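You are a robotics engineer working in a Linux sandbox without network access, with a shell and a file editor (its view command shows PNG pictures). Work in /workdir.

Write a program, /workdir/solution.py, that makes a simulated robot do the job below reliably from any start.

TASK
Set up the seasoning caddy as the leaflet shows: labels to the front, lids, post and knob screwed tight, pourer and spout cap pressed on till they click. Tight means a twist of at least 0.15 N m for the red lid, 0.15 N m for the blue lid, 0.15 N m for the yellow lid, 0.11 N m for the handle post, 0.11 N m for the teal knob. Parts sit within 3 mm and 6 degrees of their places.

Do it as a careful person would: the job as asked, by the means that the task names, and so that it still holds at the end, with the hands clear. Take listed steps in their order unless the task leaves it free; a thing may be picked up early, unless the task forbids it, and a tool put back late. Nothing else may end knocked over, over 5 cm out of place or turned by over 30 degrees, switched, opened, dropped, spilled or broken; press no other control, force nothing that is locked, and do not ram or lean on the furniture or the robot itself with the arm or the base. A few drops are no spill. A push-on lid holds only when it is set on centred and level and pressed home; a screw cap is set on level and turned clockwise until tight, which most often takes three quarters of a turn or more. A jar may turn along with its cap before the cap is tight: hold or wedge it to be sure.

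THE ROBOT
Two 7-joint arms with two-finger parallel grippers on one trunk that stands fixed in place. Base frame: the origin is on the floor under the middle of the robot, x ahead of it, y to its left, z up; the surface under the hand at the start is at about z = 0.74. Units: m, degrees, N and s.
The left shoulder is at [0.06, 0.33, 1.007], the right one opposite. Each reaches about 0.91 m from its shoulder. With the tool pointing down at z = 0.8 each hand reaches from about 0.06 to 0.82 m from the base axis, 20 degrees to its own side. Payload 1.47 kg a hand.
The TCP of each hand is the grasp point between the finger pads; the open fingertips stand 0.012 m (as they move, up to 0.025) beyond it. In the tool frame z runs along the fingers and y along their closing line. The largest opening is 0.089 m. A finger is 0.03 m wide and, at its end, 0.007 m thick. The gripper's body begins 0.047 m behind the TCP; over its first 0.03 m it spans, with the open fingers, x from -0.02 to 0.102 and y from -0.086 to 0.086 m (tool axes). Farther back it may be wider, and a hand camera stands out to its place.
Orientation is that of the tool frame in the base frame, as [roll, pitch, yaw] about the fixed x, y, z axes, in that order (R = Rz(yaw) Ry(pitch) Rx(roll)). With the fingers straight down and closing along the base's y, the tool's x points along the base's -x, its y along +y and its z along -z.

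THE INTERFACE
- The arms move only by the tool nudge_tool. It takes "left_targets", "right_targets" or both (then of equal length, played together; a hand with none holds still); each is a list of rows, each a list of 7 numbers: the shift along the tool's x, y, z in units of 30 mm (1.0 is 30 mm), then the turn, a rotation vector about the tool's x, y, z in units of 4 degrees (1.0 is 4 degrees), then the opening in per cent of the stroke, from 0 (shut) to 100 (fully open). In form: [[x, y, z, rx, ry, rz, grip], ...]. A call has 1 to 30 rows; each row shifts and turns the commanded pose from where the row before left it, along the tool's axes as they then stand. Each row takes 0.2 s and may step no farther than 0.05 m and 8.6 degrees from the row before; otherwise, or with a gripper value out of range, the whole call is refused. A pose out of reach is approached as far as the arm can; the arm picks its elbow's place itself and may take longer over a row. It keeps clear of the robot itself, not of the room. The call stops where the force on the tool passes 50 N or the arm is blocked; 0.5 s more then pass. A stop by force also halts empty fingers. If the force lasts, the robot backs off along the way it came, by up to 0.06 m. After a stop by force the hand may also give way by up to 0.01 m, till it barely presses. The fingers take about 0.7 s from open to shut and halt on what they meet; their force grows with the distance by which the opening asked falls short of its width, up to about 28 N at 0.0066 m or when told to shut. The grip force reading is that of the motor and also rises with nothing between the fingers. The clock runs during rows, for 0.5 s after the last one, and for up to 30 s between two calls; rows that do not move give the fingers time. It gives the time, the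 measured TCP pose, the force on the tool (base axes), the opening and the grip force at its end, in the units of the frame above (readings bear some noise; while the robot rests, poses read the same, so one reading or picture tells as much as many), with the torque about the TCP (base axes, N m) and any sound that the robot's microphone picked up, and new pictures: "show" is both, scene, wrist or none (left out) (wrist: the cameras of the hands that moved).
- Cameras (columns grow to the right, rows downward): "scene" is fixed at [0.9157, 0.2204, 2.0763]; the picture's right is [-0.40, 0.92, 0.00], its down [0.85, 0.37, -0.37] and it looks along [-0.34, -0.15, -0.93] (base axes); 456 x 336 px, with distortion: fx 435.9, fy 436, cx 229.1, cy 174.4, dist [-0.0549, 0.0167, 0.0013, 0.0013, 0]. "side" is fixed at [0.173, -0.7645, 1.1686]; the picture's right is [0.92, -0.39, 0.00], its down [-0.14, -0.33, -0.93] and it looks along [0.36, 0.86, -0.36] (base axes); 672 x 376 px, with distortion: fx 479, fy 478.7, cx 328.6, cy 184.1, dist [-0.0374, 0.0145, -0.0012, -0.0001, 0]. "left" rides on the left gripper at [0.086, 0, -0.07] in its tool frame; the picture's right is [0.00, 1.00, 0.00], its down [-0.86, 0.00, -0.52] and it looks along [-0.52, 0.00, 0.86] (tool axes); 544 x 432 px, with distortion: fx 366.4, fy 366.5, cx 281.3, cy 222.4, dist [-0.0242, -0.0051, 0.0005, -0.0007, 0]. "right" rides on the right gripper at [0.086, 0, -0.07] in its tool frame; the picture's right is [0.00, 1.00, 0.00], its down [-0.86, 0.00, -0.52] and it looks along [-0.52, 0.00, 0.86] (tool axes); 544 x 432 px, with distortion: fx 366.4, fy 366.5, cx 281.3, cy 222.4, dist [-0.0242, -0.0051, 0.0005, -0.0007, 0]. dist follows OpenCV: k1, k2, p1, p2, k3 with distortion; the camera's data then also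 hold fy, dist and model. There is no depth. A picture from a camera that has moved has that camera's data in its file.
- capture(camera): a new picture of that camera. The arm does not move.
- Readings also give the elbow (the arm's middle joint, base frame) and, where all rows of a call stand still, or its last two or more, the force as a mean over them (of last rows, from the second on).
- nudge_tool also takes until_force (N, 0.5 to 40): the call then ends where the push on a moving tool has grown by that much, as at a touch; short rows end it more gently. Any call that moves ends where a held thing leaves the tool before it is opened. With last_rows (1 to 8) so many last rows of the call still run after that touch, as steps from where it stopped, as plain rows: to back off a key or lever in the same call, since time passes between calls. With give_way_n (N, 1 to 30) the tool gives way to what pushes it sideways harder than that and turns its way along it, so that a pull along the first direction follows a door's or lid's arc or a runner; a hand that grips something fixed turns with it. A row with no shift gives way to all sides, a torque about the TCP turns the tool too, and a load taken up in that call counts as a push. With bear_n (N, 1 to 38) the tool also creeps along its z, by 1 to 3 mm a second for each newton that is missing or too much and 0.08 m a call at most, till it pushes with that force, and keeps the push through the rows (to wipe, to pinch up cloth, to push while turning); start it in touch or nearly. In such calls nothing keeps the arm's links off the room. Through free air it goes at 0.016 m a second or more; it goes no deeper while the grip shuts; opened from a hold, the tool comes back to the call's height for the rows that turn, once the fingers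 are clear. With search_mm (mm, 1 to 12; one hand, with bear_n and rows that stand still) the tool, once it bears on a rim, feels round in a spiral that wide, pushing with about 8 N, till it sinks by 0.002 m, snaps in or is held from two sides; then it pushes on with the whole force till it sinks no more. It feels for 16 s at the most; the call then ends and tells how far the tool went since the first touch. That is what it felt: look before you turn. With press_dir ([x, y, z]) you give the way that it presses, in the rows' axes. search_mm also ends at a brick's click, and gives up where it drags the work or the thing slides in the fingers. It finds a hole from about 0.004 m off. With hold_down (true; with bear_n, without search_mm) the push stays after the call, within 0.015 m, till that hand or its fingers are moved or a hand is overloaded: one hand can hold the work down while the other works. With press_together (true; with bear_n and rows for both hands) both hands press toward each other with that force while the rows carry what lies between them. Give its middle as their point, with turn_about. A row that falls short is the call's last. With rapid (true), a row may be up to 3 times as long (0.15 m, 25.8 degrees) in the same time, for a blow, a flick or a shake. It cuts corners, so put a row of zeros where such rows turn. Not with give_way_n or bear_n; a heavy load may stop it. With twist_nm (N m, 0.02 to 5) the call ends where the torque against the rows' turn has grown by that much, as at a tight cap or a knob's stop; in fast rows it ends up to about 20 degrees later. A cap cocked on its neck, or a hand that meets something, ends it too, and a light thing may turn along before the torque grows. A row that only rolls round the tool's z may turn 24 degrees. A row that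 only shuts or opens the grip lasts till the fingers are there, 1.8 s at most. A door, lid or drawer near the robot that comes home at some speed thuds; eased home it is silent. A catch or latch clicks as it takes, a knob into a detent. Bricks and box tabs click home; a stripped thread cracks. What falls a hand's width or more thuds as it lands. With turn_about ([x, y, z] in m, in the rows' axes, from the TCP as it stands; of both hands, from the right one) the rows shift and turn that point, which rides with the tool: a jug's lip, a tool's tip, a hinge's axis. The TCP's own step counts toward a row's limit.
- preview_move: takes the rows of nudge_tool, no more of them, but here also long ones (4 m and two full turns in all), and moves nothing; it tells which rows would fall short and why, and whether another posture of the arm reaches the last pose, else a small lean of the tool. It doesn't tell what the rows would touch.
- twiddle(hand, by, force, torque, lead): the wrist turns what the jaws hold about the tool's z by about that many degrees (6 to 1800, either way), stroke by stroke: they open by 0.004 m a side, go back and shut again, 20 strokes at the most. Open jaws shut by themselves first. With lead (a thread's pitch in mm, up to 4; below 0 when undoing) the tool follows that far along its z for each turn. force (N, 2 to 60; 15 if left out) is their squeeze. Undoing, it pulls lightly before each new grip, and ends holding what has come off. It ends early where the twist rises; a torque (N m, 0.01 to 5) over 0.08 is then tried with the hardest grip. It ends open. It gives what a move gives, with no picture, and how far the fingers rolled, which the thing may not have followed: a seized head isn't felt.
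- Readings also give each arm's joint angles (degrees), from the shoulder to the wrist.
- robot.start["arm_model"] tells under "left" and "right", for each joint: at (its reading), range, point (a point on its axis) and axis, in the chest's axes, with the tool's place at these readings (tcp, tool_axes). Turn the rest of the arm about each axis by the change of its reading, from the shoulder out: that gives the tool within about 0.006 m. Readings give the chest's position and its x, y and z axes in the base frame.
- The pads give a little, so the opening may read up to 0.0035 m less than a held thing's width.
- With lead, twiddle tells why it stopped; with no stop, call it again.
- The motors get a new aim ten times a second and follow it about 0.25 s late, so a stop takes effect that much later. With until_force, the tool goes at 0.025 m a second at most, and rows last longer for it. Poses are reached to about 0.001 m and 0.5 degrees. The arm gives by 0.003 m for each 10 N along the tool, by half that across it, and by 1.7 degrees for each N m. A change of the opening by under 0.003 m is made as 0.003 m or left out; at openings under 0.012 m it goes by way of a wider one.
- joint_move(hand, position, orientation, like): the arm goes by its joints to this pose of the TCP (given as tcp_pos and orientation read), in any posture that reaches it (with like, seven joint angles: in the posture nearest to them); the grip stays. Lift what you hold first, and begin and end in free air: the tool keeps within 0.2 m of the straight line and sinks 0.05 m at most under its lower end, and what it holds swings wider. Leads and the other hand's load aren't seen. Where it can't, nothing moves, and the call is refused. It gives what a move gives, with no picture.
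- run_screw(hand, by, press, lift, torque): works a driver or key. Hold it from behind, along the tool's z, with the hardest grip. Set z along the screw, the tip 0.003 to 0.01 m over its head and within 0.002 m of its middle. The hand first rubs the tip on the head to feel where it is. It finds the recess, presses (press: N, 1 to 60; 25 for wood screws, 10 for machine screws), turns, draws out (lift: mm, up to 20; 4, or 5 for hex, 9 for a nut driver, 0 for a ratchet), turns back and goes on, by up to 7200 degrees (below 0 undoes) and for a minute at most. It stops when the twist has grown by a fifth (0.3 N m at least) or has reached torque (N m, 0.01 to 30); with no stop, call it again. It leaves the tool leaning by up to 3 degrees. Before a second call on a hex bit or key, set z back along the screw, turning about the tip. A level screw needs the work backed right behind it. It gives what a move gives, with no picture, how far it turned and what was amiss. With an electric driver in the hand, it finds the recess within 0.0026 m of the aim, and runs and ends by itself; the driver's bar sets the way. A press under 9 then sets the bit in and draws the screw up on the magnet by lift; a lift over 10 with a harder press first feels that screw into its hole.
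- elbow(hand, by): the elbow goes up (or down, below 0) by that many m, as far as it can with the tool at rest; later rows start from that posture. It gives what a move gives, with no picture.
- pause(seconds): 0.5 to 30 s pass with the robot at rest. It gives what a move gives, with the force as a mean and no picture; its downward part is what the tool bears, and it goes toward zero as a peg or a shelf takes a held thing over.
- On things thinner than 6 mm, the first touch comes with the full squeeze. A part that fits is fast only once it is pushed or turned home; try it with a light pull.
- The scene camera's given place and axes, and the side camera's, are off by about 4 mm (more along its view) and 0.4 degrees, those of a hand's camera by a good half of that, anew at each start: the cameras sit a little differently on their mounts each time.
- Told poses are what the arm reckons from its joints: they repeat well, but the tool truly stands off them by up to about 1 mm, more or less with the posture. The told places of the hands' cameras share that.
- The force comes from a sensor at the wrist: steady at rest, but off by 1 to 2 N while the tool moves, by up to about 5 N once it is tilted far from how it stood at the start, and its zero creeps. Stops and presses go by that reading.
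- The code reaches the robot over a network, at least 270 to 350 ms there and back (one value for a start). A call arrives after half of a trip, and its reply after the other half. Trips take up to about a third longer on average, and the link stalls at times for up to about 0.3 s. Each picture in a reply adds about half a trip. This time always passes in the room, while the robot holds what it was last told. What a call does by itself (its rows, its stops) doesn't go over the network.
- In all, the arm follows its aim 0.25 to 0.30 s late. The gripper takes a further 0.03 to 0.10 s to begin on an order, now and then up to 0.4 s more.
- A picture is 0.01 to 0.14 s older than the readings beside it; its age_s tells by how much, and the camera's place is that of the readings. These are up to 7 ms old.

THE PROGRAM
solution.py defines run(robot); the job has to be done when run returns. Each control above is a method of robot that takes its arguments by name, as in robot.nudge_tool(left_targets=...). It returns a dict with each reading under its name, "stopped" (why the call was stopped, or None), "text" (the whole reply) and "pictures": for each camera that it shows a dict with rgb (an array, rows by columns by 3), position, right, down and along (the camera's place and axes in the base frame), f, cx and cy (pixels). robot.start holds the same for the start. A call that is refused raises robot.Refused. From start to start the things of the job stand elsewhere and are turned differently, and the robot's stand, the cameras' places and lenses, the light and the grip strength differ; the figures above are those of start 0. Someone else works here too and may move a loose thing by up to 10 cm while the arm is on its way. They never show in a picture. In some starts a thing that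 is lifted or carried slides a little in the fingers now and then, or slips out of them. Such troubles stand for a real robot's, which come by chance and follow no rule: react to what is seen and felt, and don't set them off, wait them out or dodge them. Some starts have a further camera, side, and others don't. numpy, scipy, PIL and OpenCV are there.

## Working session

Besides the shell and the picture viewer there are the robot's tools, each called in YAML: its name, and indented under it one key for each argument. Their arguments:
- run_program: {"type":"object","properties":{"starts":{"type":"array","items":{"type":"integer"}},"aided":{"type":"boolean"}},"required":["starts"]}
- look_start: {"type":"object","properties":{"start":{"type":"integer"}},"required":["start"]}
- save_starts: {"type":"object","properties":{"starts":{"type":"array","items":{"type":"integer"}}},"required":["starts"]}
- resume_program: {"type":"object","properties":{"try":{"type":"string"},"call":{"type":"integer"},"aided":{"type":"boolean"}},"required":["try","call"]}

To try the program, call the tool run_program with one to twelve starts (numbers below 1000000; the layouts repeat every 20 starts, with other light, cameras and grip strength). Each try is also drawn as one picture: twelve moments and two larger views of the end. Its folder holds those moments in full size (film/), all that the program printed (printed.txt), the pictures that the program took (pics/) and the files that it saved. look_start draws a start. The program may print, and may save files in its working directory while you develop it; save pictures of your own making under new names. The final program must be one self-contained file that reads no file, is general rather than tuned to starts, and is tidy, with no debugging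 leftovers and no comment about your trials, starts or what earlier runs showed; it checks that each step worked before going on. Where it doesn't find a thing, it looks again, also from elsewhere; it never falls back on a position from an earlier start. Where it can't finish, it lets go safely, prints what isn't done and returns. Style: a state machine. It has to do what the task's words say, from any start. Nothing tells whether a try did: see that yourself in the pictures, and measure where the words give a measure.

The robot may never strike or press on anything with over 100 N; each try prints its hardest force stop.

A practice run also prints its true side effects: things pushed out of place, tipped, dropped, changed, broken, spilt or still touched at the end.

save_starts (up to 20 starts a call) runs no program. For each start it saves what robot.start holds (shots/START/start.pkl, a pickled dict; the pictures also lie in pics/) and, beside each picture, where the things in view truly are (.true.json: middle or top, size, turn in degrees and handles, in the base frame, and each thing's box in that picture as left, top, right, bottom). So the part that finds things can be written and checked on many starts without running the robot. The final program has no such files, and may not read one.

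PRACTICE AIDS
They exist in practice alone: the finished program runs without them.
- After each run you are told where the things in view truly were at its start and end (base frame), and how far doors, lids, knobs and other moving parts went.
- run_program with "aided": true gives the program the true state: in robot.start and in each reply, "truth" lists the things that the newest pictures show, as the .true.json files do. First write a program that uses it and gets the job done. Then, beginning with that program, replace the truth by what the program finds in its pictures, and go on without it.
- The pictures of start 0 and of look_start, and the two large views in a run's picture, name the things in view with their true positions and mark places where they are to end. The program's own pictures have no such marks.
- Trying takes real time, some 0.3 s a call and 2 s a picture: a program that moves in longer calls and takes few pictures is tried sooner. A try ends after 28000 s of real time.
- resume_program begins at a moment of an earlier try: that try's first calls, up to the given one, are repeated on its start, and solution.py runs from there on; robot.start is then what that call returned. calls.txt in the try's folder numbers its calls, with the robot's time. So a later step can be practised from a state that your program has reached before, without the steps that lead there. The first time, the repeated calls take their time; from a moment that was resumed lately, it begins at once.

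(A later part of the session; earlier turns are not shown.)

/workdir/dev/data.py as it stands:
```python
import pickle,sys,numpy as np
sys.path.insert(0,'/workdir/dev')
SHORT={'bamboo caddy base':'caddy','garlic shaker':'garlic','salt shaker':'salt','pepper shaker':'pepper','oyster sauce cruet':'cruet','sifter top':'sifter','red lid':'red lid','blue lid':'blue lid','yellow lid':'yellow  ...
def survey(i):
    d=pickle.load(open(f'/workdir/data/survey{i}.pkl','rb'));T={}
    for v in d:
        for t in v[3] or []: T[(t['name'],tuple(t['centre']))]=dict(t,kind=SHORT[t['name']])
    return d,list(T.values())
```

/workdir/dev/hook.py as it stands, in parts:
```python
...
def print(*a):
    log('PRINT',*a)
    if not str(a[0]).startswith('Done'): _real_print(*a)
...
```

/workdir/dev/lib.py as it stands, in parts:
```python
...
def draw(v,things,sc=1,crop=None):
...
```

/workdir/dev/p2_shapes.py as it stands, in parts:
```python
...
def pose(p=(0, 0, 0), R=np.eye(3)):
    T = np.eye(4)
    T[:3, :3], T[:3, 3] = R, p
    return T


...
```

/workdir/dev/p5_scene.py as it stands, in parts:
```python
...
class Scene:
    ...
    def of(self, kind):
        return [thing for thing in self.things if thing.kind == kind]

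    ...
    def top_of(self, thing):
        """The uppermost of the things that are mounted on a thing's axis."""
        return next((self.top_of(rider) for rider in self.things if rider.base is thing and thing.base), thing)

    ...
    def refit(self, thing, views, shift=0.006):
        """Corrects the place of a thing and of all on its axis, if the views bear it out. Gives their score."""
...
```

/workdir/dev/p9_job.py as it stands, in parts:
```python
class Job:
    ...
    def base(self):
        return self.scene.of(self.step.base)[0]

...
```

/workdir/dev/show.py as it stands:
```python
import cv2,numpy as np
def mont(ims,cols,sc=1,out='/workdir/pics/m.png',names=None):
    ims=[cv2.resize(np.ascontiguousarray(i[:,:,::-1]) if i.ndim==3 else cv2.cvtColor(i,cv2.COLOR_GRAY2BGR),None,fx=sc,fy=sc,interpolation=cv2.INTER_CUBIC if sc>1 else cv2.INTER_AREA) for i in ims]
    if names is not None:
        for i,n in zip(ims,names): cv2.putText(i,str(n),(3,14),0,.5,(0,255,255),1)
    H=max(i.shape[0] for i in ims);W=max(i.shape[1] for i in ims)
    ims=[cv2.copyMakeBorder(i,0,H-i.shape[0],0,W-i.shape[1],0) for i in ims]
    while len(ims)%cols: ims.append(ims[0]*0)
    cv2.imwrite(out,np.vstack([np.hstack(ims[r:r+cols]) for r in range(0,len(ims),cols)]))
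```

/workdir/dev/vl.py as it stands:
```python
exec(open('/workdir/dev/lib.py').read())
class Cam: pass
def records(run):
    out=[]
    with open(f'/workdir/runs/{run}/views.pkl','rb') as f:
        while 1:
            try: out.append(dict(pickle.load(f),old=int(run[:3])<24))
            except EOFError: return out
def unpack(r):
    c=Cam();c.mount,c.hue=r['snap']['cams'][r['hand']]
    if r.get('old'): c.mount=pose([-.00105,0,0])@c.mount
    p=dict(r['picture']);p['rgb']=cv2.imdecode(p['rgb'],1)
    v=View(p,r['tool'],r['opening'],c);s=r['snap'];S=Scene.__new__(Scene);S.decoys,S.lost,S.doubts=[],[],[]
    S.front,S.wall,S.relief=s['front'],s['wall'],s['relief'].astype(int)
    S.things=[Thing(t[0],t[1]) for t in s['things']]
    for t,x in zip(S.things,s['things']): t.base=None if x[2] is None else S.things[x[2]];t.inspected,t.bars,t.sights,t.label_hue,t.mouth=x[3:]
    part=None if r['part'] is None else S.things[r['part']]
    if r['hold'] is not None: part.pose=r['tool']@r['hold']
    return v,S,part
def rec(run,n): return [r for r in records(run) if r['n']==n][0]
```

```bash
cd /workdir; cat dev/lib.py | head -60; cat > dev/seats.py <<'P'
exec(open('/workdir/dev/vl.py').read())
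import sys,glob,os
np.set_printoptions(suppress=True,linewidth=200,precision=1)
def tru(r,t):
    c=[x for x in r['truth'] if x['kind']==t.kind]
    if not c: return None
    x=min(c,key=lambda x:np.linalg.norm(t.middle-x['centre']))
    return np.array(x['centre']) if np.linalg.norm(t.middle-x['centre'])<.02 else None
def seat_cases(pat):
    for d in sorted(glob.glob('/workdir/runs/'+pat)):
        run=os.path.basename(d);prev=None
        for r in records(run):
            if r['state']=='seat' and prev!='seat': yield run,r
            prev=r['state']
if __name__=='__main__':
  rows=[]
  for run,r in seat_cases(sys.argv[1]):
    v,S,part=unpack(r)
    name=r['snap']['todo'][0][0];base=S.of(name.split(' on the ')[1])[0]
    top=S.top_of(base) if base.base else base
    t0=tru(r,top);tp=tru(r,part)
    if t0 is None or tp is None: continue
    e0=(top.middle-t0)[:2]*1e3
    cad=S.of('caddy')[0];S.refit(cad,[v])
    e1=(top.middle-t0)[:2]*1e3
    sc=S.refit(top,[v],.004) if base.base else 0
    e2=(top.middle-t0)[:2]*1e3
    eh=(part.middle-tp)[:2]*1e3
    rows.append((part.kind.split()[-1],)+tuple(np.linalg.norm(e-eh) for e in (e0,e1,e2))+(np.linalg.norm(eh),))
    if max(rows[-1][1:])>2.2: print(run,r['n'],name,'prior',e0,'caddy',e1,'top',e2,'%.2f'%sc,'hold',eh)
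  for k in sorted({x[0] for x in rows}):
    a=np.array([x[1:] for x in rows if x[0]==k]);print(k,len(a),'mean',a.mean(0),'max',a.max(0))
P
export OMP_NUM_THREADS=1 OPENBLAS_NUM_THREADS=1; python3 dev/seats.py '024*'
```

```text
import glob,sys,os
sys.path.insert(0,'/workdir/dev')
for f in sorted(glob.glob('/workdir/dev/p[0-9]_*.py')): exec(compile(open(f).read(),f,'exec'))
from data import *
from show import mont
np.set_printoptions(precision=2,suppress=True,linewidth=170)
def toolof(st,h): return pose(st[h+'_tcp_pos'],Rotation.from_euler('xyz',st[h+'_orientation'],degrees=True).as_matrix())
class TT:
    def __init__(s,kind,T): s.kind=s.name=kind;s.shape=SHAPES[kind];s.pose=T
def true_things(T):
    out=[]
    for t in T:
        c=np.array(t['centre'])
        if t['tilt']>45: P=pose(c,turn(UP,t['yaw'])@turn([0,1,0],90.))@pose([0,0,-t['size'][2]/2])
        else: P=standing([c[0],c[1],t['foot_top_z'][0]],t['yaw'])
        out.append(TT(t['kind'],P));out[-1].t=t
    return out
NOM=pose([.086,0,-.07],Rotation.from_matrix(np.array([[0,1,0],[-.8557,0,-.5175],[-.5175,0,.8557]]).T).as_matrix())
def told(p): return pose(p['position'],Rotation.from_matrix(np.array([p['right'],p['down'],p['along']]).T).as_matrix())
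def load_views(i):
    d,T=survey(i);V=[]
    for h in HANDS[::-1]:
        c=[Camera(p,toolof(st,h)) for g,p,st,_ in d if g==h][0];W=c.calibrate([View(p,toolof(st,h),st[h+'_opening'],c) for g,p,st,_ in d if g==h])
        for v in W: v.hand=h
        V+=W
    return V,true_things(T)
def fit_thing(t,V,TH,free,T=None):
    oth=[x for x in TH if x is not t]
    return fit(lambda T:outlines(t.shape,T,V,oth),t.pose if T is None else T,free)
def draw(v,things,sc=1,crop=None):
    im=cv2.resize(np.clip(v.image,0,255).astype(np.uint8),None,fx=sc,fy=sc,interpolation=cv2.INTER_CUBIC)
    for t in things:
      for o in outlines(t.shape,t.pose,[v],[x for x in things if x is not t]):
        for u in (o.uv+.5)*sc-.5: cv2.circle(im,(int(round(u[0])),int(round(u[1]))),0 if sc<3 else 1,(255,0,255),-1)
    if crop is not None:
        c=v.project(outward(crop[0].pose,crop[0].shape.middle))*sc
        im=cv2.getRectSubPix(im,(crop[1],crop[1]),(float(c[0]),float(c[1])))
    return im
024_start0 276 yellow lid on the pepper prior [ 0.1 -0.2] caddy [-0.1 -0.1] top [ 0.5 -2.8] 0.39 hold [0.3 0.2]
024_start0 315 red lid on the garlic prior [-0.9  0.6] caddy [-0.3  0.1] top [ 0.6 -2. ] 0.47 hold [-0.8  0.8]
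024_start1 328 yellow lid on the pepper prior [-0.1  0.4] caddy [0.1 0.2] top [ 2.9 -2.7] 0.44 hold [0.2 0. ]
024_start1 360 blue lid on the salt prior [-0.   0.9] caddy [-0.5  0.3] top [2.4 5. ] 0.48 hold [-0.1 -0.2]
024_start1 488 cap on the pourer prior [-0.4 -0.2] caddy [-0.4 -0.2] top [ 0.3 -0.1] 0.48 hold [0.4 2.3]
024_start12 242 sifter on the pepper prior [-1.2 -1.5] caddy [ 0.1 -3.1] top [ 0.6 -0.3] 0.49 hold [ 0.5 -0.1]
024_start12 304 yellow lid on the pepper prior [1.2 1.5] caddy [4.9 1.2] top [4.9 1.2] 0.27 hold [0.8 0.2]
024_start3 154 cruet on the caddy prior [0.  1.9] caddy [ 0.2 -0.6] top [ 0.2 -0.6] 0.00 hold [ 0.3 -0.5]
024_start3 219 sifter on the pepper prior [-0.5 -0.5] caddy [2.1 1.2] top [-0.5  0.4] 0.56 hold [-0.4  0.5]
024_start3 280 red lid on the garlic prior [ 0.7 -1.9] caddy [ 1.1 -2.1] top [ 3.8 -5.4] 0.45 hold [-0.4 -0.4]
024_start3 336 yellow lid on the pepper prior [-0.8  0.5] caddy [-0.4  1.2] top [3.4 3.5] 0.39 hold [-0.3 -0.9]
024_start3 447 post on the caddy prior [1.7 0.5] caddy [1.  1.1] top [1.  1.1] 0.00 hold [-0.7  1.2]
024_start3 473 knob on the post prior [1.4 1.2] caddy [-0.5  1.5] top [-0.5  0.7] 0.71 hold [-0.9  0.3]
024_start4 298 red lid on the garlic prior [-0.3 -0.6] caddy [0.1 0.2] top [1.  3.3] 0.34 hold [-0.1  0.3]
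024_start5 448 knob on the post prior [ 1.8 -0.3] caddy [0.6 0.8] top [-0.2  0.4] 0.76 hold [-0.4  0.3]
024_start7 75 pepper on the caddy prior [-4.9  2.2] caddy [-1.   0.9] top [-1.   0.9] 0.00 hold [-1.2  0.2]
024_start7 119 garlic on the caddy prior [-1.5  1.9] caddy [-1.4 -0.2] top [-1.4 -0.2] 0.00 hold [-0.7 -0.8]
024_start7 212 sifter on the salt prior [-2.5  0.5] caddy [-1.7  0.2] top [-0.9  0.6] 0.53 hold [-0.4 -0.2]
024_start7 320 red lid on the garlic prior [-0.6  0.2] caddy [-0.9 -1.1] top [-5.1 -3.5] 0.43 hold [-0.1  0.2]
cap 5 mean [1.4 1.2 1.  0.9] max [2.7 2.7 2.4 2.3]
cruet 7 mean [1.1 0.6 0.6 0.8] max [2.4 1.  1.  1.5]
garlic 8 mean [1.  0.7 0.7 0.5] max [2.8 1.1 1.1 1.1]
knob 4 mean [1.7 1.  0.5 0.7] max [2.4 1.4 1.  0.9]
lid 20 mean [1.  1.1 2.5 0.5] max [2.1 4.2 6.5 1.2]
pepper 7 mean [1.5 0.8 0.8 0.7] max [4.3 1.4 1.4 1.2]
post 4 mean [1.4 0.9 0.9 0.7] max [2.4 1.6 1.6 1.3]
pourer 6 mean [0.8 0.9 0.6 0.3] max [1.4 1.4 1.  0.7]
salt 8 mean [1.1 0.8 0.8 0.6] max [1.9 1.6 1.6 1.1]
sifter 21 mean [1.2 0.9 0.6 0.7] max [2.3 3.  1.2 1.5]
spoon 6 mean [1.4 1.3 1.3 0.8] max [2.1 2.1 2.1 1.2]
```

```bash
cd /workdir; export OMP_NUM_THREADS=1 OPENBLAS_NUM_THREADS=1; python3 - <<'P'
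exec(open('/workdir/dev/vl.py').read())
ims=[]
for run,n in (('024_start1',360),('024_start7',320),('024_start12',304)):
    r=rec(run,n);v,S,part=unpack(r)
    name=r['snap']['todo'][0][0];base=S.of(name.split(' on the ')[1])[0];top=S.top_of(base)
    ims.append(draw(v,[],4,(top,420)))
    ims.append(draw(v,S.things,4,(top,420)))
    S.refit(S.of('caddy')[0],[v]);S.refit(top,[v],.004)
    ims.append(draw(v,S.things,4,(top,420)))
mont(ims,3)
P
```

```text
(no output)
```

View /workdir/pics/m.png

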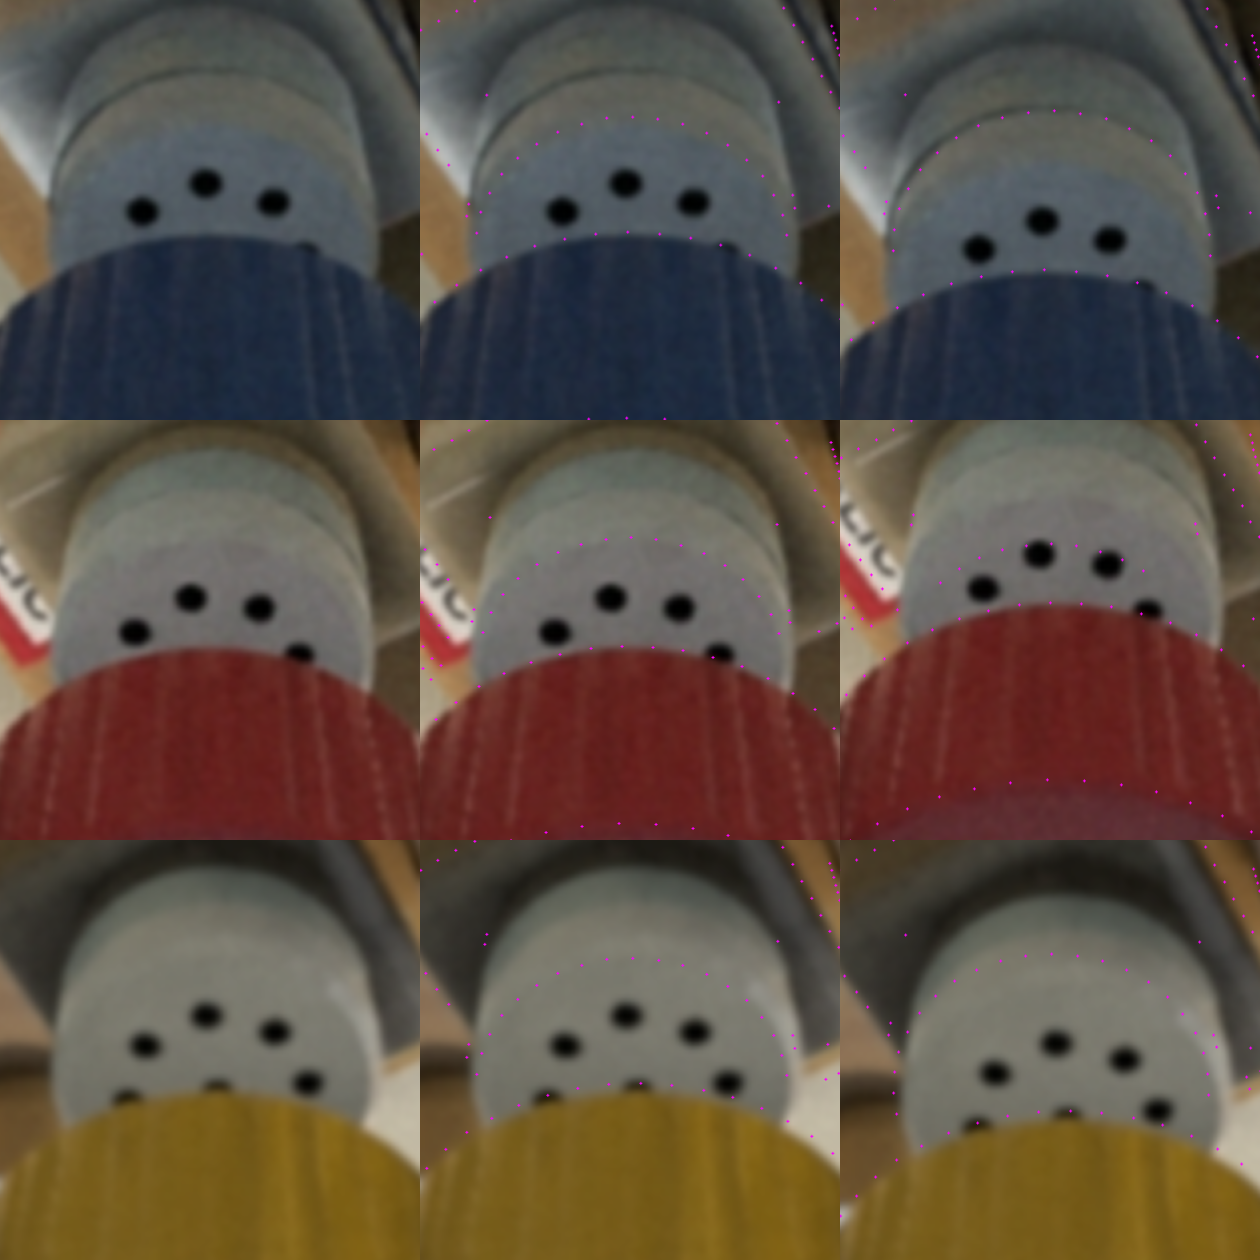

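```bash
cd /workdir; echo "=== 12"; grep -A32 -m1 "inspect cap" runs/024_start12/log.txt | cut -c1-170;  echo "=== 1"; grep -A40 -m1 "inspect cap" runs/024_start1/log.txt | cut -c1-170; grep -h "refit cap" runs/024_start1/log.txt | head -8 | cut -c1-170
```

```text
=== 12
 412    983 inspect cap right
 415    988     joint_move {}  ['miss 12'] z 0.9700 op 0.0888 F [-2. -0.  1.] Mz 0.11
 417    992     refit spoon 0.46 shown 0.13 moved [0.1 5.7] err [-2.3  6.1 -0.2] tilt 0.0/0.0 dyaw -2.1
 417    992     refit cap 0.35 shown 0.44 moved [2.7 2.6] err [ 4.7  2.5 -0.3] tilt 90.0/90.0 dyaw 0.0
 417    992 plan cap right
 417    992 approach cap right tilt 45 yaw -124 q [ 81.  19. -45.  90.  -3. 118. 157.]
 421   1002     refit cap 0.46 shown 0.16 moved [-2.9 -2.9] err [ 2.3 -0.7 -0.3] tilt 90.0/90.0 dyaw -0.0
 423   1005     refit cap 0.51 shown 0.16 moved [-3.9  2.8] err [-0.5  1.1 -0.3] tilt 90.0/90.0 dyaw -0.0
 423   1005     refit cap 0.51 shown 0.16 moved [-0.7  3.1] err [ 0.4  2.3 -0.3] tilt 90.0/90.0 dyaw 0.0
 425   1014     nudge_tool {'until_force': 4.0}  [] z 0.8901 op 0.0355 F [-2. -2.  1.] Mz 0.03
 426   1020     nudge_tool {'until_force': 4.0}  [] z 0.7719 op 0.0355 F [-2. -1.  0.] Mz 0.04
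 426   1020 grasp cap right
 428   1022 PRINT Trouble in 'grasp': the fingers don't have the cap by its width
 428   1022 recover cap right
 429   1024 choose cap right
 429   1024 inspect cap right
 430   1028     MISS [0.8 1.  0. ]
 435   1039     refit cap 0.25 shown 0.43 moved [0. 0.] err [ 5.4  4.3 -0.3] tilt 90.0/90.0 dyaw 0.0
 435   1039 plan cap right
 435   1039 approach cap right tilt 45 yaw -148 q [  -6.   22.   51.   89.   -5.  121. -163.]
 439   1050     refit cap 0.62 shown 0.16 moved [-4.8 -3.2] err [ 0.3  1.5 -0.3] tilt 90.0/90.0 dyaw -0.0
 441   1052     refit cap 0.60 shown 0.16 moved [ 0.4 -0.1] err [ 0.5  1.7 -0.3] tilt 90.0/90.0 dyaw 0.0
 441   1052     refit cap 0.61 shown 0.16 moved [-0.   0.2] err [ 0.6  1.8 -0.3] tilt 90.0/90.0 dyaw 0.0
 443   1060     nudge_tool {'until_force': 4.0}  [] z 0.8898 op 0.0355 F [-2. -2.  1.] Mz 0.03
 444   1066     nudge_tool {'until_force': 4.0}  [] z 0.7731 op 0.0355 F [-2. -2.  1.] Mz 0.07
 444   1066     MISS [-1.6  0.1  2.4]
 444   1066 grasp cap right
 446   1069 PRINT Trouble in 'grasp': the fingers don't have the cap by its width
 446   1069 recover cap right
 447   1071 choose cap right
 447   1071 inspect cap right
 452   1083     refit cap 0.28 shown 0.44 moved [-5.  -4.7] err [ 1.7 -1.2 -0.3] tilt 90.0/90.0 dyaw 0.0
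 452   1083 plan cap right
=== 1
 464   1104 inspect cap left
 472   1118     refit cap 0.39 shown 0.44 moved [-1.7 -4.3] err [ 1.  -0.8 -2.3] tilt 90.0/0.0 dyaw -0.0
 472   1118 plan cap left
 472   1118 approach cap right tilt 60 yaw -41 q [ 70.  20.  -8. 133. -63.  67. 151.]
 475   1129     joint_move {}  ['miss 15'] z 0.9696 op 0.0360 F [-1.  1.  0.] Mz -0.02
 476   1130     refit post 0.79 shown 0.25 moved [-1.4  4.7] err [-0.1  1.8 -0. ] tilt 0.0/0.0 dyaw 0.0
 476   1130     refit cap 0.49 shown 0.16 moved [-1.3  3.6] err [-0.7  2.3 -2.3] tilt 90.0/0.0 dyaw 0.0
 476   1130     refit knob 0.75 shown 0.41 moved [1.7 5.4] err [ 1.3  2.2 -0.1] tilt 0.0/0.0 dyaw -0.0
 478   1135     refit cap 0.34 shown 0.15 moved [-1.  -1.6] err [-0.6  1.8 -2.3] tilt 90.0/0.0 dyaw -0.0
 478   1135     refit cap 0.37 shown 0.15 moved [-0.4  0.1] err [-0.5  2.2 -2.3] tilt 90.0/0.0 dyaw -0.0
 480   1140     nudge_tool {'until_force': 4.0}  [] z 0.7685 op 0.0360 F [-1.  1.  0.] Mz 0.00
 480   1140 grasp cap right
 483   1144 carry cap right
 487   1153 seat cap right tilt 30 yaw -85 q [ 35.  24.   8.  97.  30.  43. 108.]
 488   1154     hold off 0.0 x -4.7 z 31.6 err [0.4 2.3 2.2] tilt 0.0/90.0 dyaw -0.0
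 488   1154     refit pourer 0.48 shown 0.36 moved [0.6 0.1] err [ 0.3 -0.1  0. ] tilt 0.0/0.0 dyaw -0.0
 490   1158     nudge_tool {'until_force': 5} stopped in row 11 (right hand): the force on the tool changed by as mu [] z 0.9138 op 0.0180 F [-1.  0. -0.] Mz -0.03
 491   1160     nudge_tool {'bear_n': 7}  [] z 0.9137 op 0.0180 F [-2. -1.  8.] Mz 0.02
 492   1177     nudge_tool {'bear_n': 10, 'search_mm': 5}  [] z 0.9147 op 0.0180 F [ 1. -1.  7.] Mz -0.07
 493   1178     hold off 0.0 x -4.7 z 31.6 err [0.7 2.3 2.8] tilt 0.7/91.0 dyaw 0.0
 493   1178 PRINT Trouble in 'seat': the cap doesn't go into the pourer
 493   1178 recover cap right
 495   1182     MISS [-3.5  0.5 -7.1]
 496   1184 choose cap right
 496   1184 carry cap right
 499   1188 seat cap right tilt 30 yaw -85 q [ 35.  24.   8.  97.  30.  43. 108.]
 500   1189     hold off 0.0 x -4.7 z 31.6 err [-0.   2.2  3.1] tilt 0.5/91.0 dyaw -0.0
 500   1189     refit pourer 0.50 shown 0.36 moved [-1.   0.7] err [0.3 0.6 0. ] tilt 0.0/0.0 dyaw -0.0
 502   1194     nudge_tool {'until_force': 5} stopped in row 11 (right hand): the force on the tool changed by as mu [] z 0.9139 op 0.0180 F [-0.  0. -0.] Mz -0.02
 503   1196     nudge_tool {'bear_n': 7}  [] z 0.9137 op 0.0180 F [-2. -1.  8.] Mz 0.02
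 504   1213     nudge_tool {'bear_n': 10, 'search_mm': 5}  [] z 0.9145 op 0.0180 F [ 1. -2.  7.] Mz -0.01
 505   1214     hold off 0.0 x -4.7 z 31.6 err [-0.3  1.8  2.8] tilt 0.7/91.0 dyaw -0.0
 505   1214 PRINT Trouble in 'seat': the cap doesn't go into the pourer
 505   1214 recover cap right
 507   1217     MISS [-2.4  0.3 -7.7]
 508   1219 choose cap right
 508   1219 carry cap right
 511   1223 seat cap right tilt 30 yaw -85 q [ 35.  24.   8.  97.  30.  43. 108.]
 512   1224     hold off 0.0 x -4.7 z 31.6 err [-0.1  2.3  3.1] tilt 0.2/91.0 dyaw 0.0
 512   1224     refit pourer 0.47 shown 0.36 moved [-0.   0.2] err [0.3 0.8 0. ] tilt 0.0/0.0 dyaw -0.0
 514   1229     nudge_tool {'until_force': 5} stopped in row 11 (right hand): the force on the tool changed by as mu [] z 0.9134 op 0.0180 F [-0. -0. -0.] Mz -0.02
 165    359     refit cap 0.39 shown 0.07 moved [2.7 4.8] err [ 3.4  4.2 -2.3] tilt 90.0/0.0 dyaw -0.0
 208    446     refit cap 0.45 shown 0.15 moved [-4.1 -5.6] err [-0.7 -2.1 -2.3] tilt 90.0/0.0 dyaw 0.0
 348    804     refit cap 0.24 shown 0.26 moved [0. 0.] err [ 1.4  1.7 -2.3] tilt 90.0/0.0 dyaw -0.0
 397    932     refit cap 0.42 shown 0.14 moved [-1.8 -3.8] err [ 0.4 -1.3 -2.3] tilt 90.0/0.0 dyaw -0.0
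 436   1050     refit cap 0.31 shown 0.13 moved [1.1 3.2] err [ 2.6  3.3 -2.3] tilt 90.0/0.0 dyaw -0.0
 472   1118     refit cap 0.39 shown 0.44 moved [-1.7 -4.3] err [ 1.  -0.8 -2.3] tilt 90.0/0.0 dyaw -0.0
 476   1130     refit cap 0.49 shown 0.16 moved [-1.3  3.6] err [-0.7  2.3 -2.3] tilt 90.0/0.0 dyaw 0.0
 478   1135     refit cap 0.34 shown 0.15 moved [-1.  -1.6] err [-0.6  1.8 -2.3] tilt 90.0/0.0 dyaw -0.0
```

```bash
cd /workdir; export OMP_NUM_THREADS=1 OPENBLAS_NUM_THREADS=1; python3 - <<'P'
exec(open('/workdir/dev/vl.py').read())
ims=[]
for run,ns in (('024_start12',(417,421,423,435)),('024_start1',(472,476,478,488))):
  for n in ns:
    r=rec(run,n);v,S,part=unpack(r)
    if r['hold'] is None: S.refit(part,[v])
    ims.append(draw(v,S.things,3,(part,300)))
    print(n,[ (t['yaw'],t['tilt'],t['size']) for t in r['truth'] if t['kind']=='cap'], round(np.degrees(np.arctan2(*part.pose[[1,0],2]))))
mont(ims,4)
P
echo; grep -B12 -A3 -m1 "refused" runs/024_start2/log.txt | cut -c1-200;  grep -B12 -A25 -m1 "left the tool" runs/024_start1/log.txt | cut -c1-200
```

```text
417 [(-72.0, 90, [0.018, 0.018, 0.022])] -126
421 [(-72.0, 90, [0.018, 0.018, 0.022])] 53
423 [(-72.0, 90, [0.018, 0.018, 0.022])] 45
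435 [(-144.0, 90, [0.018, 0.018, 0.022])] 32
472 [(-104.0, 0, [0.018, 0.018, 0.022])] 139
476 [(-104.0, 0, [0.018, 0.018, 0.022])] 142
478 [(-104.0, 0, [0.018, 0.018, 0.022])] 134
488 [(-175.0, 90, [0.018, 0.018, 0.022])] -175

  99    200 PRINT Done: salt on the caddy.
  99    200 choose  left
  99    200 inspect cruet left
 104    211     refit cruet 0.48 shown 0.25 moved [0.1 1.4] err [-0.5  2.1  0. ] tilt 0.0/0.0 dyaw 2.4
 104    211 plan cruet left
 104    211 approach cruet left tilt 30 yaw -130 q [   5.   31.    2.   91.  -36.   47. -100.]
 108    218     refit cruet 0.48 shown 0.19 moved [ 1.1 -0.8] err [0.6 1.3 0. ] tilt 0.0/0.0 dyaw -0.0
 110    222     refit cruet 0.43 shown 0.21 moved [0.8 1. ] err [1.4 2.4 0. ] tilt 0.0/0.0 dyaw -0.1
 110    222     refit cruet 0.43 shown 0.21 moved [-0. -0.] err [1.4 2.3 0. ] tilt 0.0/0.0 dyaw -0.1
 112    229     nudge_tool {'until_force': 4.0}  [] z 0.8177 op 0.0640 F [-0.  0.  0.] Mz -0.01
 112    229 grasp cruet left
 115    235 carry cruet left
 117    238 PRINT Trouble in 'carry': joint_move was refused: it found no way there; nothing moved
 117    238 recover cruet left
 119    242 choose cruet left
 119    242 carry cruet left
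  38     68     MISS [-0.2 -1.7  0.3]
  47     83     MISS [ 0.4 -0.7  1. ]
  57     98 choose  
  57     98 inspect pepper 
  61    129     refit pepper 0.64 shown 0.55 moved [-0.4 -0.3] err [-0.6 -0.6 -0.3] tilt 0.0/0.0 dyaw 1.0
  61    129 plan pepper 
  61    129 approach pepper left tilt 0 yaw -15 q [-31. -20.  59. 144.  23.  49.  -4.]
  65    136     refit pepper 0.51 shown 0.67 moved [-0.  0.] err [-0.6 -0.6 -0.3] tilt 0.0/0.0 dyaw 0.4
  67    140     refit pepper 0.37 shown 0.60 moved [0.4 0.6] err [-0.2 -0.  -0.3] tilt 0.0/0.0 dyaw 0.2
  67    140     refit pepper 0.37 shown 0.60 moved [-0.  0.] err [-0.2 -0.  -0.3] tilt 0.0/0.0 dyaw 0.2
  69    146     nudge_tool {'until_force': 4.0}  [] z 0.8044 op 0.0640 F [-0.  0. -0.] Mz 0.00
  69    146 grasp pepper left
  72    152     nudge_tool {} stopped in row 7 (left hand): the held thing left the tool; the comman [] z 0.8628 op 0.0000 F [-0.  0. -0.] Mz 0.00
  72    152 PRINT Trouble in 'grasp': stopped in row 7 (left hand): the held thing left the tool; the commanded pose is now the measured one
  72    152 recover pepper left
  74    156 choose pepper left
  74    156 search pepper left
  84    175     MISS [1.1 0.2 0.5]
  88    182     refit caddy 0.66 shown 1.24 moved [0.4 0.9] err [ 0.2  1.1 -0.3] tilt 0.0/0.0 dyaw -0.0
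  88    182 choose pepper left
  88    182 inspect cruet left
  92    195     refit cruet 0.47 shown 0.25 moved [0.4 2.3] err [-0.9  1.2  0. ] tilt 0.0/0.0 dyaw -0.1
  96    206     refit caddy 0.61 shown 0.24 moved [-0. -0.] err [ 0.2  1.1 -0.3] tilt 0.0/0.0 dyaw -0.1
  96    206     refit cruet 0.46 shown 0.24 moved [ 0.8 -1. ] err [-0.1  0.2  0. ] tilt 0.0/0.0 dyaw -1.0
  96    206 plan cruet left
  96    206 approach cruet left tilt 0 yaw 158 q [-20. -38.  13. 160.  10.  57. 144.]
 100    214     refit cruet 0.31 shown 0.19 moved [-0.1  0.5] err [-0.3  0.7  0. ] tilt 0.0/0.0 dyaw -1.4
 102    218     refit cruet 0.30 shown 0.20 moved [-0.1 -0.3] err [-0.4  0.4  0. ] tilt 0.0/0.0 dyaw -2.2
 102    218     refit cruet 0.30 shown 0.20 moved [0. 0.] err [-0.4  0.4  0. ] tilt 0.0/0.0 dyaw -2.1
 104    225     nudge_tool {'until_force': 4.0}  [] z 0.8123 op 0.0635 F [-0.  0.  0.] Mz 0.01
 104    225 grasp cruet left
 107    232 carry cruet left
 108    234     MISS [ 1.4 -0.4 -0.3]
 111    240     MISS [-1.1  0.6 -0.2]
 112    241 seat cruet left tilt 0 yaw 93 q [ 14.   5.   6. 127.  -1.  47. 113.]
 113    242     hold off 0.0 x 0.3 z 72.6 err [ 0.4 -0.2  0.4] tilt 0.1/0.0 dyaw -2.1
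 113    242     refit caddy 0.52 shown 0.15 moved [ 0.6 -1.2] err [ 0.9 -0.1 -0.3] tilt 0.0/0.0 dyaw 0.1
 115    249     nudge_tool {'until_force': 5} stopped in row 20 (left hand): the force on the tool changed by as muc [] z 0.8226 op 0.0465 F [-0.  0. -2.] Mz 0.00
```

View /workdir/pics/m.png

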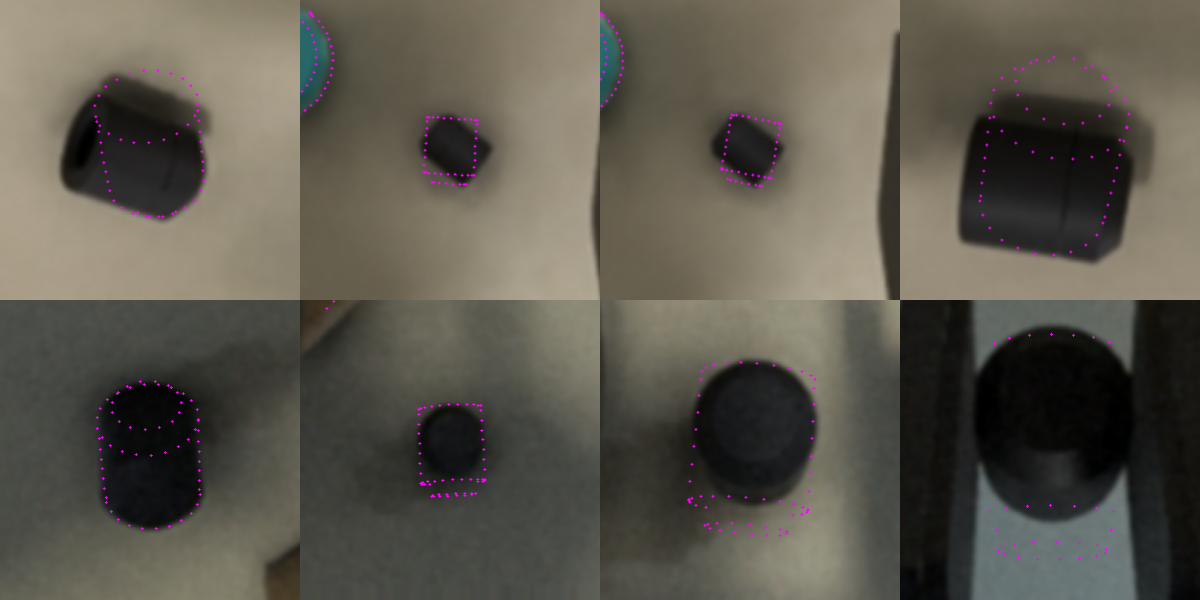

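```bash
cd /workdir; grep -B22 -A16 -m1 "pepper doesn't go" runs/024_start7/log.txt | cut -c1-190; echo ...; grep -A14 "give_up" runs/024_start7/log.txt | cut -c1-190; echo; echo == 3; grep -A75 -m1 "inspect spoon" runs/024_start3/log.txt | grep -v "refit \(cap\|post\)" | cut -c1-190
```

```text
  60    123     refit knob 0.79 shown 0.21 moved [-5.2  3.1] err [-4.2  3.3 -0.1] tilt 0.0/0.0 dyaw 0.0
  60    123     refit red lid 0.76 shown 0.35 moved [-4.6  1.1] err [-3.1  0.9 -0.8] tilt 0.0/0.0 dyaw -0.0
  60    123     refit cap 0.66 shown 0.37 moved [-4.8  1.6] err [-3.1  2.1  0. ] tilt 0.0/0.0 dyaw -0.0
  60    123     refit pepper 0.64 shown 0.56 moved [-0.7 -0.6] err [-1.4  0.4 -0.3] tilt 0.0/0.0 dyaw -0.7
  60    123     refit pourer 0.60 shown 0.31 moved [-5.5  2.9] err [-3.2  2.5  0. ] tilt 0.0/0.0 dyaw 0.0
  60    123 plan pepper 
  60    123 approach pepper left tilt 0 yaw 0 q [ 18. -16.  -4. 149.  -2.  46.  16.]
  64    130     refit pepper 0.73 shown 0.67 moved [0.6 0.2] err [-0.8  0.7 -0.3] tilt 0.0/0.0 dyaw 0.3
  66    134     refit pepper 0.49 shown 0.60 moved [ 0.5 -0.3] err [-0.3  0.4 -0.3] tilt 0.0/0.0 dyaw 0.7
  66    134     refit pepper 0.50 shown 0.60 moved [-0. -0.] err [-0.3  0.4 -0.3] tilt 0.0/0.0 dyaw 0.8
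  68    140     nudge_tool {'until_force': 4.0}  [] z 0.8047 op 0.0640 F [-0. -0.  0.] Mz 0.01
  68    140 grasp pepper left
  71    146 carry pepper left
  74    152 seat pepper left tilt 0 yaw 80 q [ 38.  42.  -1.  73.   1.  65. 117.]
  75    153     hold off 0.0 x 0.1 z 64.9 err [-1.2  0.2 -0.4] tilt 0.0/0.0 dyaw 0.3
  75    153     refit caddy 0.64 shown 0.13 moved [ 3.9 -1.3] err [-1.   0.9 -0.3] tilt 0.0/0.0 dyaw 0.2
  75    153     refit sifter 0.67 shown 0.29 moved [3.9 0.7] err [0.6 2.8 0.5] tilt 0.0/0.0 dyaw -0.0
  75    153     refit pourer 0.54 shown 0.38 moved [ 3.9 -0.7] err [0.7 1.8 0. ] tilt 0.0/0.0 dyaw 0.0
  77    159     nudge_tool {'until_force': 5} stopped in row 19 (left hand): the force on the tool changed by as muc [] z 0.8189 op 0.0460 F [-0.  0. -2.] Mz 0.01
  78    161     nudge_tool {'bear_n': 7}  [] z 0.8188 op 0.0460 F [-3.  1.  6.] Mz -0.02
  79    176     nudge_tool {'bear_n': 10, 'search_mm': 5}  [] z 0.8194 op 0.0460 F [ 6. -6.  5.] Mz 0.11
  80    177     hold off 0.0 x 0.1 z 64.9 err [-1.   1.1  3.3] tilt 1.6/2.0 dyaw 0.3
  80    177 PRINT Trouble in 'seat': the pepper doesn't go into the caddy
  80    177 recover pepper left
  82    181     MISS [-3.2  3.5 -7.7]
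  83    182 choose pepper left
  83    182 carry pepper left
  86    187 seat pepper left tilt 0 yaw 80 q [ 38.  43.  -1.  72.   0.  65. 117.]
  87    188     hold off 4.3 x 0.1 z 69.2 err [-0.4  0.3 -0.2] tilt 0.1/0.0 dyaw 0.2
  87    188     refit caddy 0.59 shown 0.21 moved [-10.3   4.6] err [-1.3  0.5 -0.3] tilt 0.0/0.0 dyaw 0.3
  87    188 carry pepper left
  90    192 seat pepper left tilt 0 yaw 78 q [ 35.  40.   3.  77.  -2.  64. 117.]
  91    193     hold off 0.0 x 0.1 z 69.2 err [-0.7  0.7 -1.1] tilt 0.1/0.0 dyaw -0.0
  91    193     refit caddy 0.66 shown 0.14 moved [ 0.7 -0.7] err [-0.7 -0.1 -0.3] tilt 0.0/0.0 dyaw -0.2
  93    200     nudge_tool {'until_force': 5} stopped in row 20 (left hand): the force on the tool changed by as muc [] z 0.8191 op 0.0460 F [-0. -0. -2.] Mz 0.01
  95    203     MISS [-0.7 -0.8 -0.6]
  96    205 check pepper left
  97    206     refit caddy 0.55 shown 0.22 moved [-0.2  1.2] err [-0.9  1.  -0.3] tilt 0.0/0.0 dyaw 0.0
  97    206     refit pepper 0.55 shown 0.59 moved [ 0.4 -0.8] err [-0.9  1.4 -0.3] tilt 0.0/0.0 dyaw -1.6
...
 399    943 give_up red lid left
 399    943 carry red lid left
 402    950     nudge_tool {} stopped in row 11 (left hand): the force on the tool passed its limit  [] z 0.8346 op 0.0431 F [-0.  0.  2.] Mz 0.01
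 402    950 PRINT Could not set the red lid down: stopped in row 11 (left hand): the force on the tool passed its limit at 53 N (the readings are from after the stop); the commanded pose is 
 402    950 finish red lid left
 403    953     MISS [ 0.1 -0.5 -1.6]
 406    958 PRINT Not done: red lid on the garlic, yellow lid on the pepper, pourer on the cruet, cap on the pourer, post on the caddy, knob on the post, spoon on the caddy.

== 3
 482   1346 inspect spoon right
 487   1358 plan spoon right
 487   1358 approach spoon right tilt 0 yaw 7 q [  7. -45.  -1. 163.  -1.  62.  -0.]
 493   1370     refit spoon 0.64 shown 0.09 moved [0.6 0.1] err [-0.6  0.3 -0.2] tilt 0.0/0.0 dyaw 0.1
 495   1375     nudge_tool {'until_force': 4.0}  [] z 0.8600 op 0.0451 F [0. 0. 1.] Mz -0.01
 495   1375 grasp spoon right
 498   1380 carry spoon right
 501   1386 seat spoon right tilt 0 yaw 7 q [40. 23.  3. 90. -1. 67. 36.]
 502   1388     hold off 0.0 x 0.3 z 115.2 err [-0.9 -0.  -0.2] tilt 0.3/0.0 dyaw -0.5
 502   1388     refit caddy 0.67 shown 0.15 moved [ 0.3 -0.1] err [-0.   1.  -0.3] tilt 0.0/0.0 dyaw -0.4
 504   1395     nudge_tool {'until_force': 5}  [] z 0.8853 op 0.0277 F [ 0. -1.  5.] Mz -0.01
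 504   1395     MISS [-0.1  0.4  4.1]
 506   1398     MISS [-0.2 -0.7 -3. ]
 507   1399 check spoon right
 512   1408     refit caddy 0.76 shown 0.68 moved [-1.1 -0.5] err [-1.1  0.5 -0.3] tilt 0.0/0.0 dyaw -0.4
 512   1408 PRINT The spoon is turned the wrong way, so it is taken out again.
 512   1408 choose spoon right
 512   1408 inspect spoon right
 512   1408 plan spoon right
 512   1408 approach spoon left tilt 10 yaw 2 q [ 20.   4.  14. 119.  -9.  49.  42.]
 520   1422     refit caddy 0.80 shown 0.44 moved [ 2.4 -0.9] err [ 1.3 -0.4 -0.3] tilt 0.0/0.0 dyaw -0.3
 522   1426     refit caddy 0.80 shown 0.31 moved [-0.  -0.1] err [ 1.2 -0.5 -0.3] tilt 0.0/0.0 dyaw -0.4
 522   1426     refit spoon 0.82 shown 0.04 moved [1.3 0.4] err [-0.7 -0.5 -0.2] tilt 0.0/0.0 dyaw -4.7
 524   1431     nudge_tool {'until_force': 4.0}  [] z 0.8862 op 0.0451 F [ 1. -1. -0.] Mz 0.02
 524   1431     MISS [ 1.5  0.5 -0.4]
 524   1431 grasp spoon left
 527   1436 carry spoon left
 530   1442 seat spoon left tilt 10 yaw 7 q [ 32.   4.   3. 118.  -8.  51.  46.]
 531   1444     hold off 0.0 x -17.6 z 115.2 err [-0.9 -0.2 -0.2] tilt 0.1/0.0 dyaw -4.5
 531   1444     refit caddy 0.77 shown 0.32 moved [-0. -0.] err [ 1.2 -0.6 -0.3] tilt 0.0/0.0 dyaw -0.3
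 533   1451     nudge_tool {'until_force': 5} stopped in row 24 (left hand): the force on the tool changed by as muc [] z 0.8864 op 0.0277 F [ 1. -0.  0.] Mz 0.02
 535   1454 check spoon left
 540   1462     refit caddy 0.77 shown 0.79 moved [-0.  -0.7] err [ 1.2 -1.3 -0.3] tilt 0.0/0.0 dyaw -0.4
 540   1462 PRINT The spoon is turned the wrong way, so it is taken out again.
 540   1462 choose spoon left
 540   1462 inspect spoon left
 540   1462 plan spoon left
 540   1462 approach spoon left tilt 10 yaw 11 q [ 29.   5.   6. 118. -10.  51.  52.]
 544   1470     refit caddy 0.80 shown 0.47 moved [0.1 1.2] err [ 1.2 -0.1 -0.3] tilt 0.0/0.0 dyaw -0.3
 546   1473     refit caddy 0.79 shown 0.29 moved [-0.2  0. ] err [ 1.  -0.1 -0.3] tilt 0.0/0.0 dyaw -0.3
 546   1473     refit spoon 0.95 shown 0.04 moved [0.1 0.3] err [-0.5  0.1 -0.2] tilt 0.0/0.0 dyaw 0.1
 548   1478     nudge_tool {'until_force': 4.0}  [] z 0.8869 op 0.0451 F [ 1. -0. -0.] Mz 0.02
 548   1478 grasp spoon left
 551   1483 carry spoon left
 554   1490 seat spoon left tilt 10 yaw 7 q [ 32.   4.   3. 118.  -8.  50.  46.]
 555   1491     hold off 0.0 x -17.8 z 115.6 err [-0.4 -1.1  0.3] tilt 0.0/0.0 dyaw -0.3
 555   1491     refit caddy 0.78 shown 0.33 moved [ 0.2 -0.5] err [ 1.2 -0.6 -0.3] tilt 0.0/0.0 dyaw -0.4
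 557   1498     nudge_tool {'until_force': 5} stopped in row 24 (left hand): the force on the tool changed by as muc [] z 0.8869 op 0.0277 F [ 1. -0.  0.] Mz 0.00
 559   1501 check spoon left
 564   1510     refit caddy 0.77 shown 0.78 moved [-0.3 -0.6] err [ 1.  -1.1 -0.3] tilt 0.0/0.0 dyaw -0.4
 564   1510 tick_off spoon left
 564   1510 PRINT Done: spoon on the caddy.
 564   1510 choose  left
 564   1510 finish  left
 567   1515 PRINT The caddy is set up.
```

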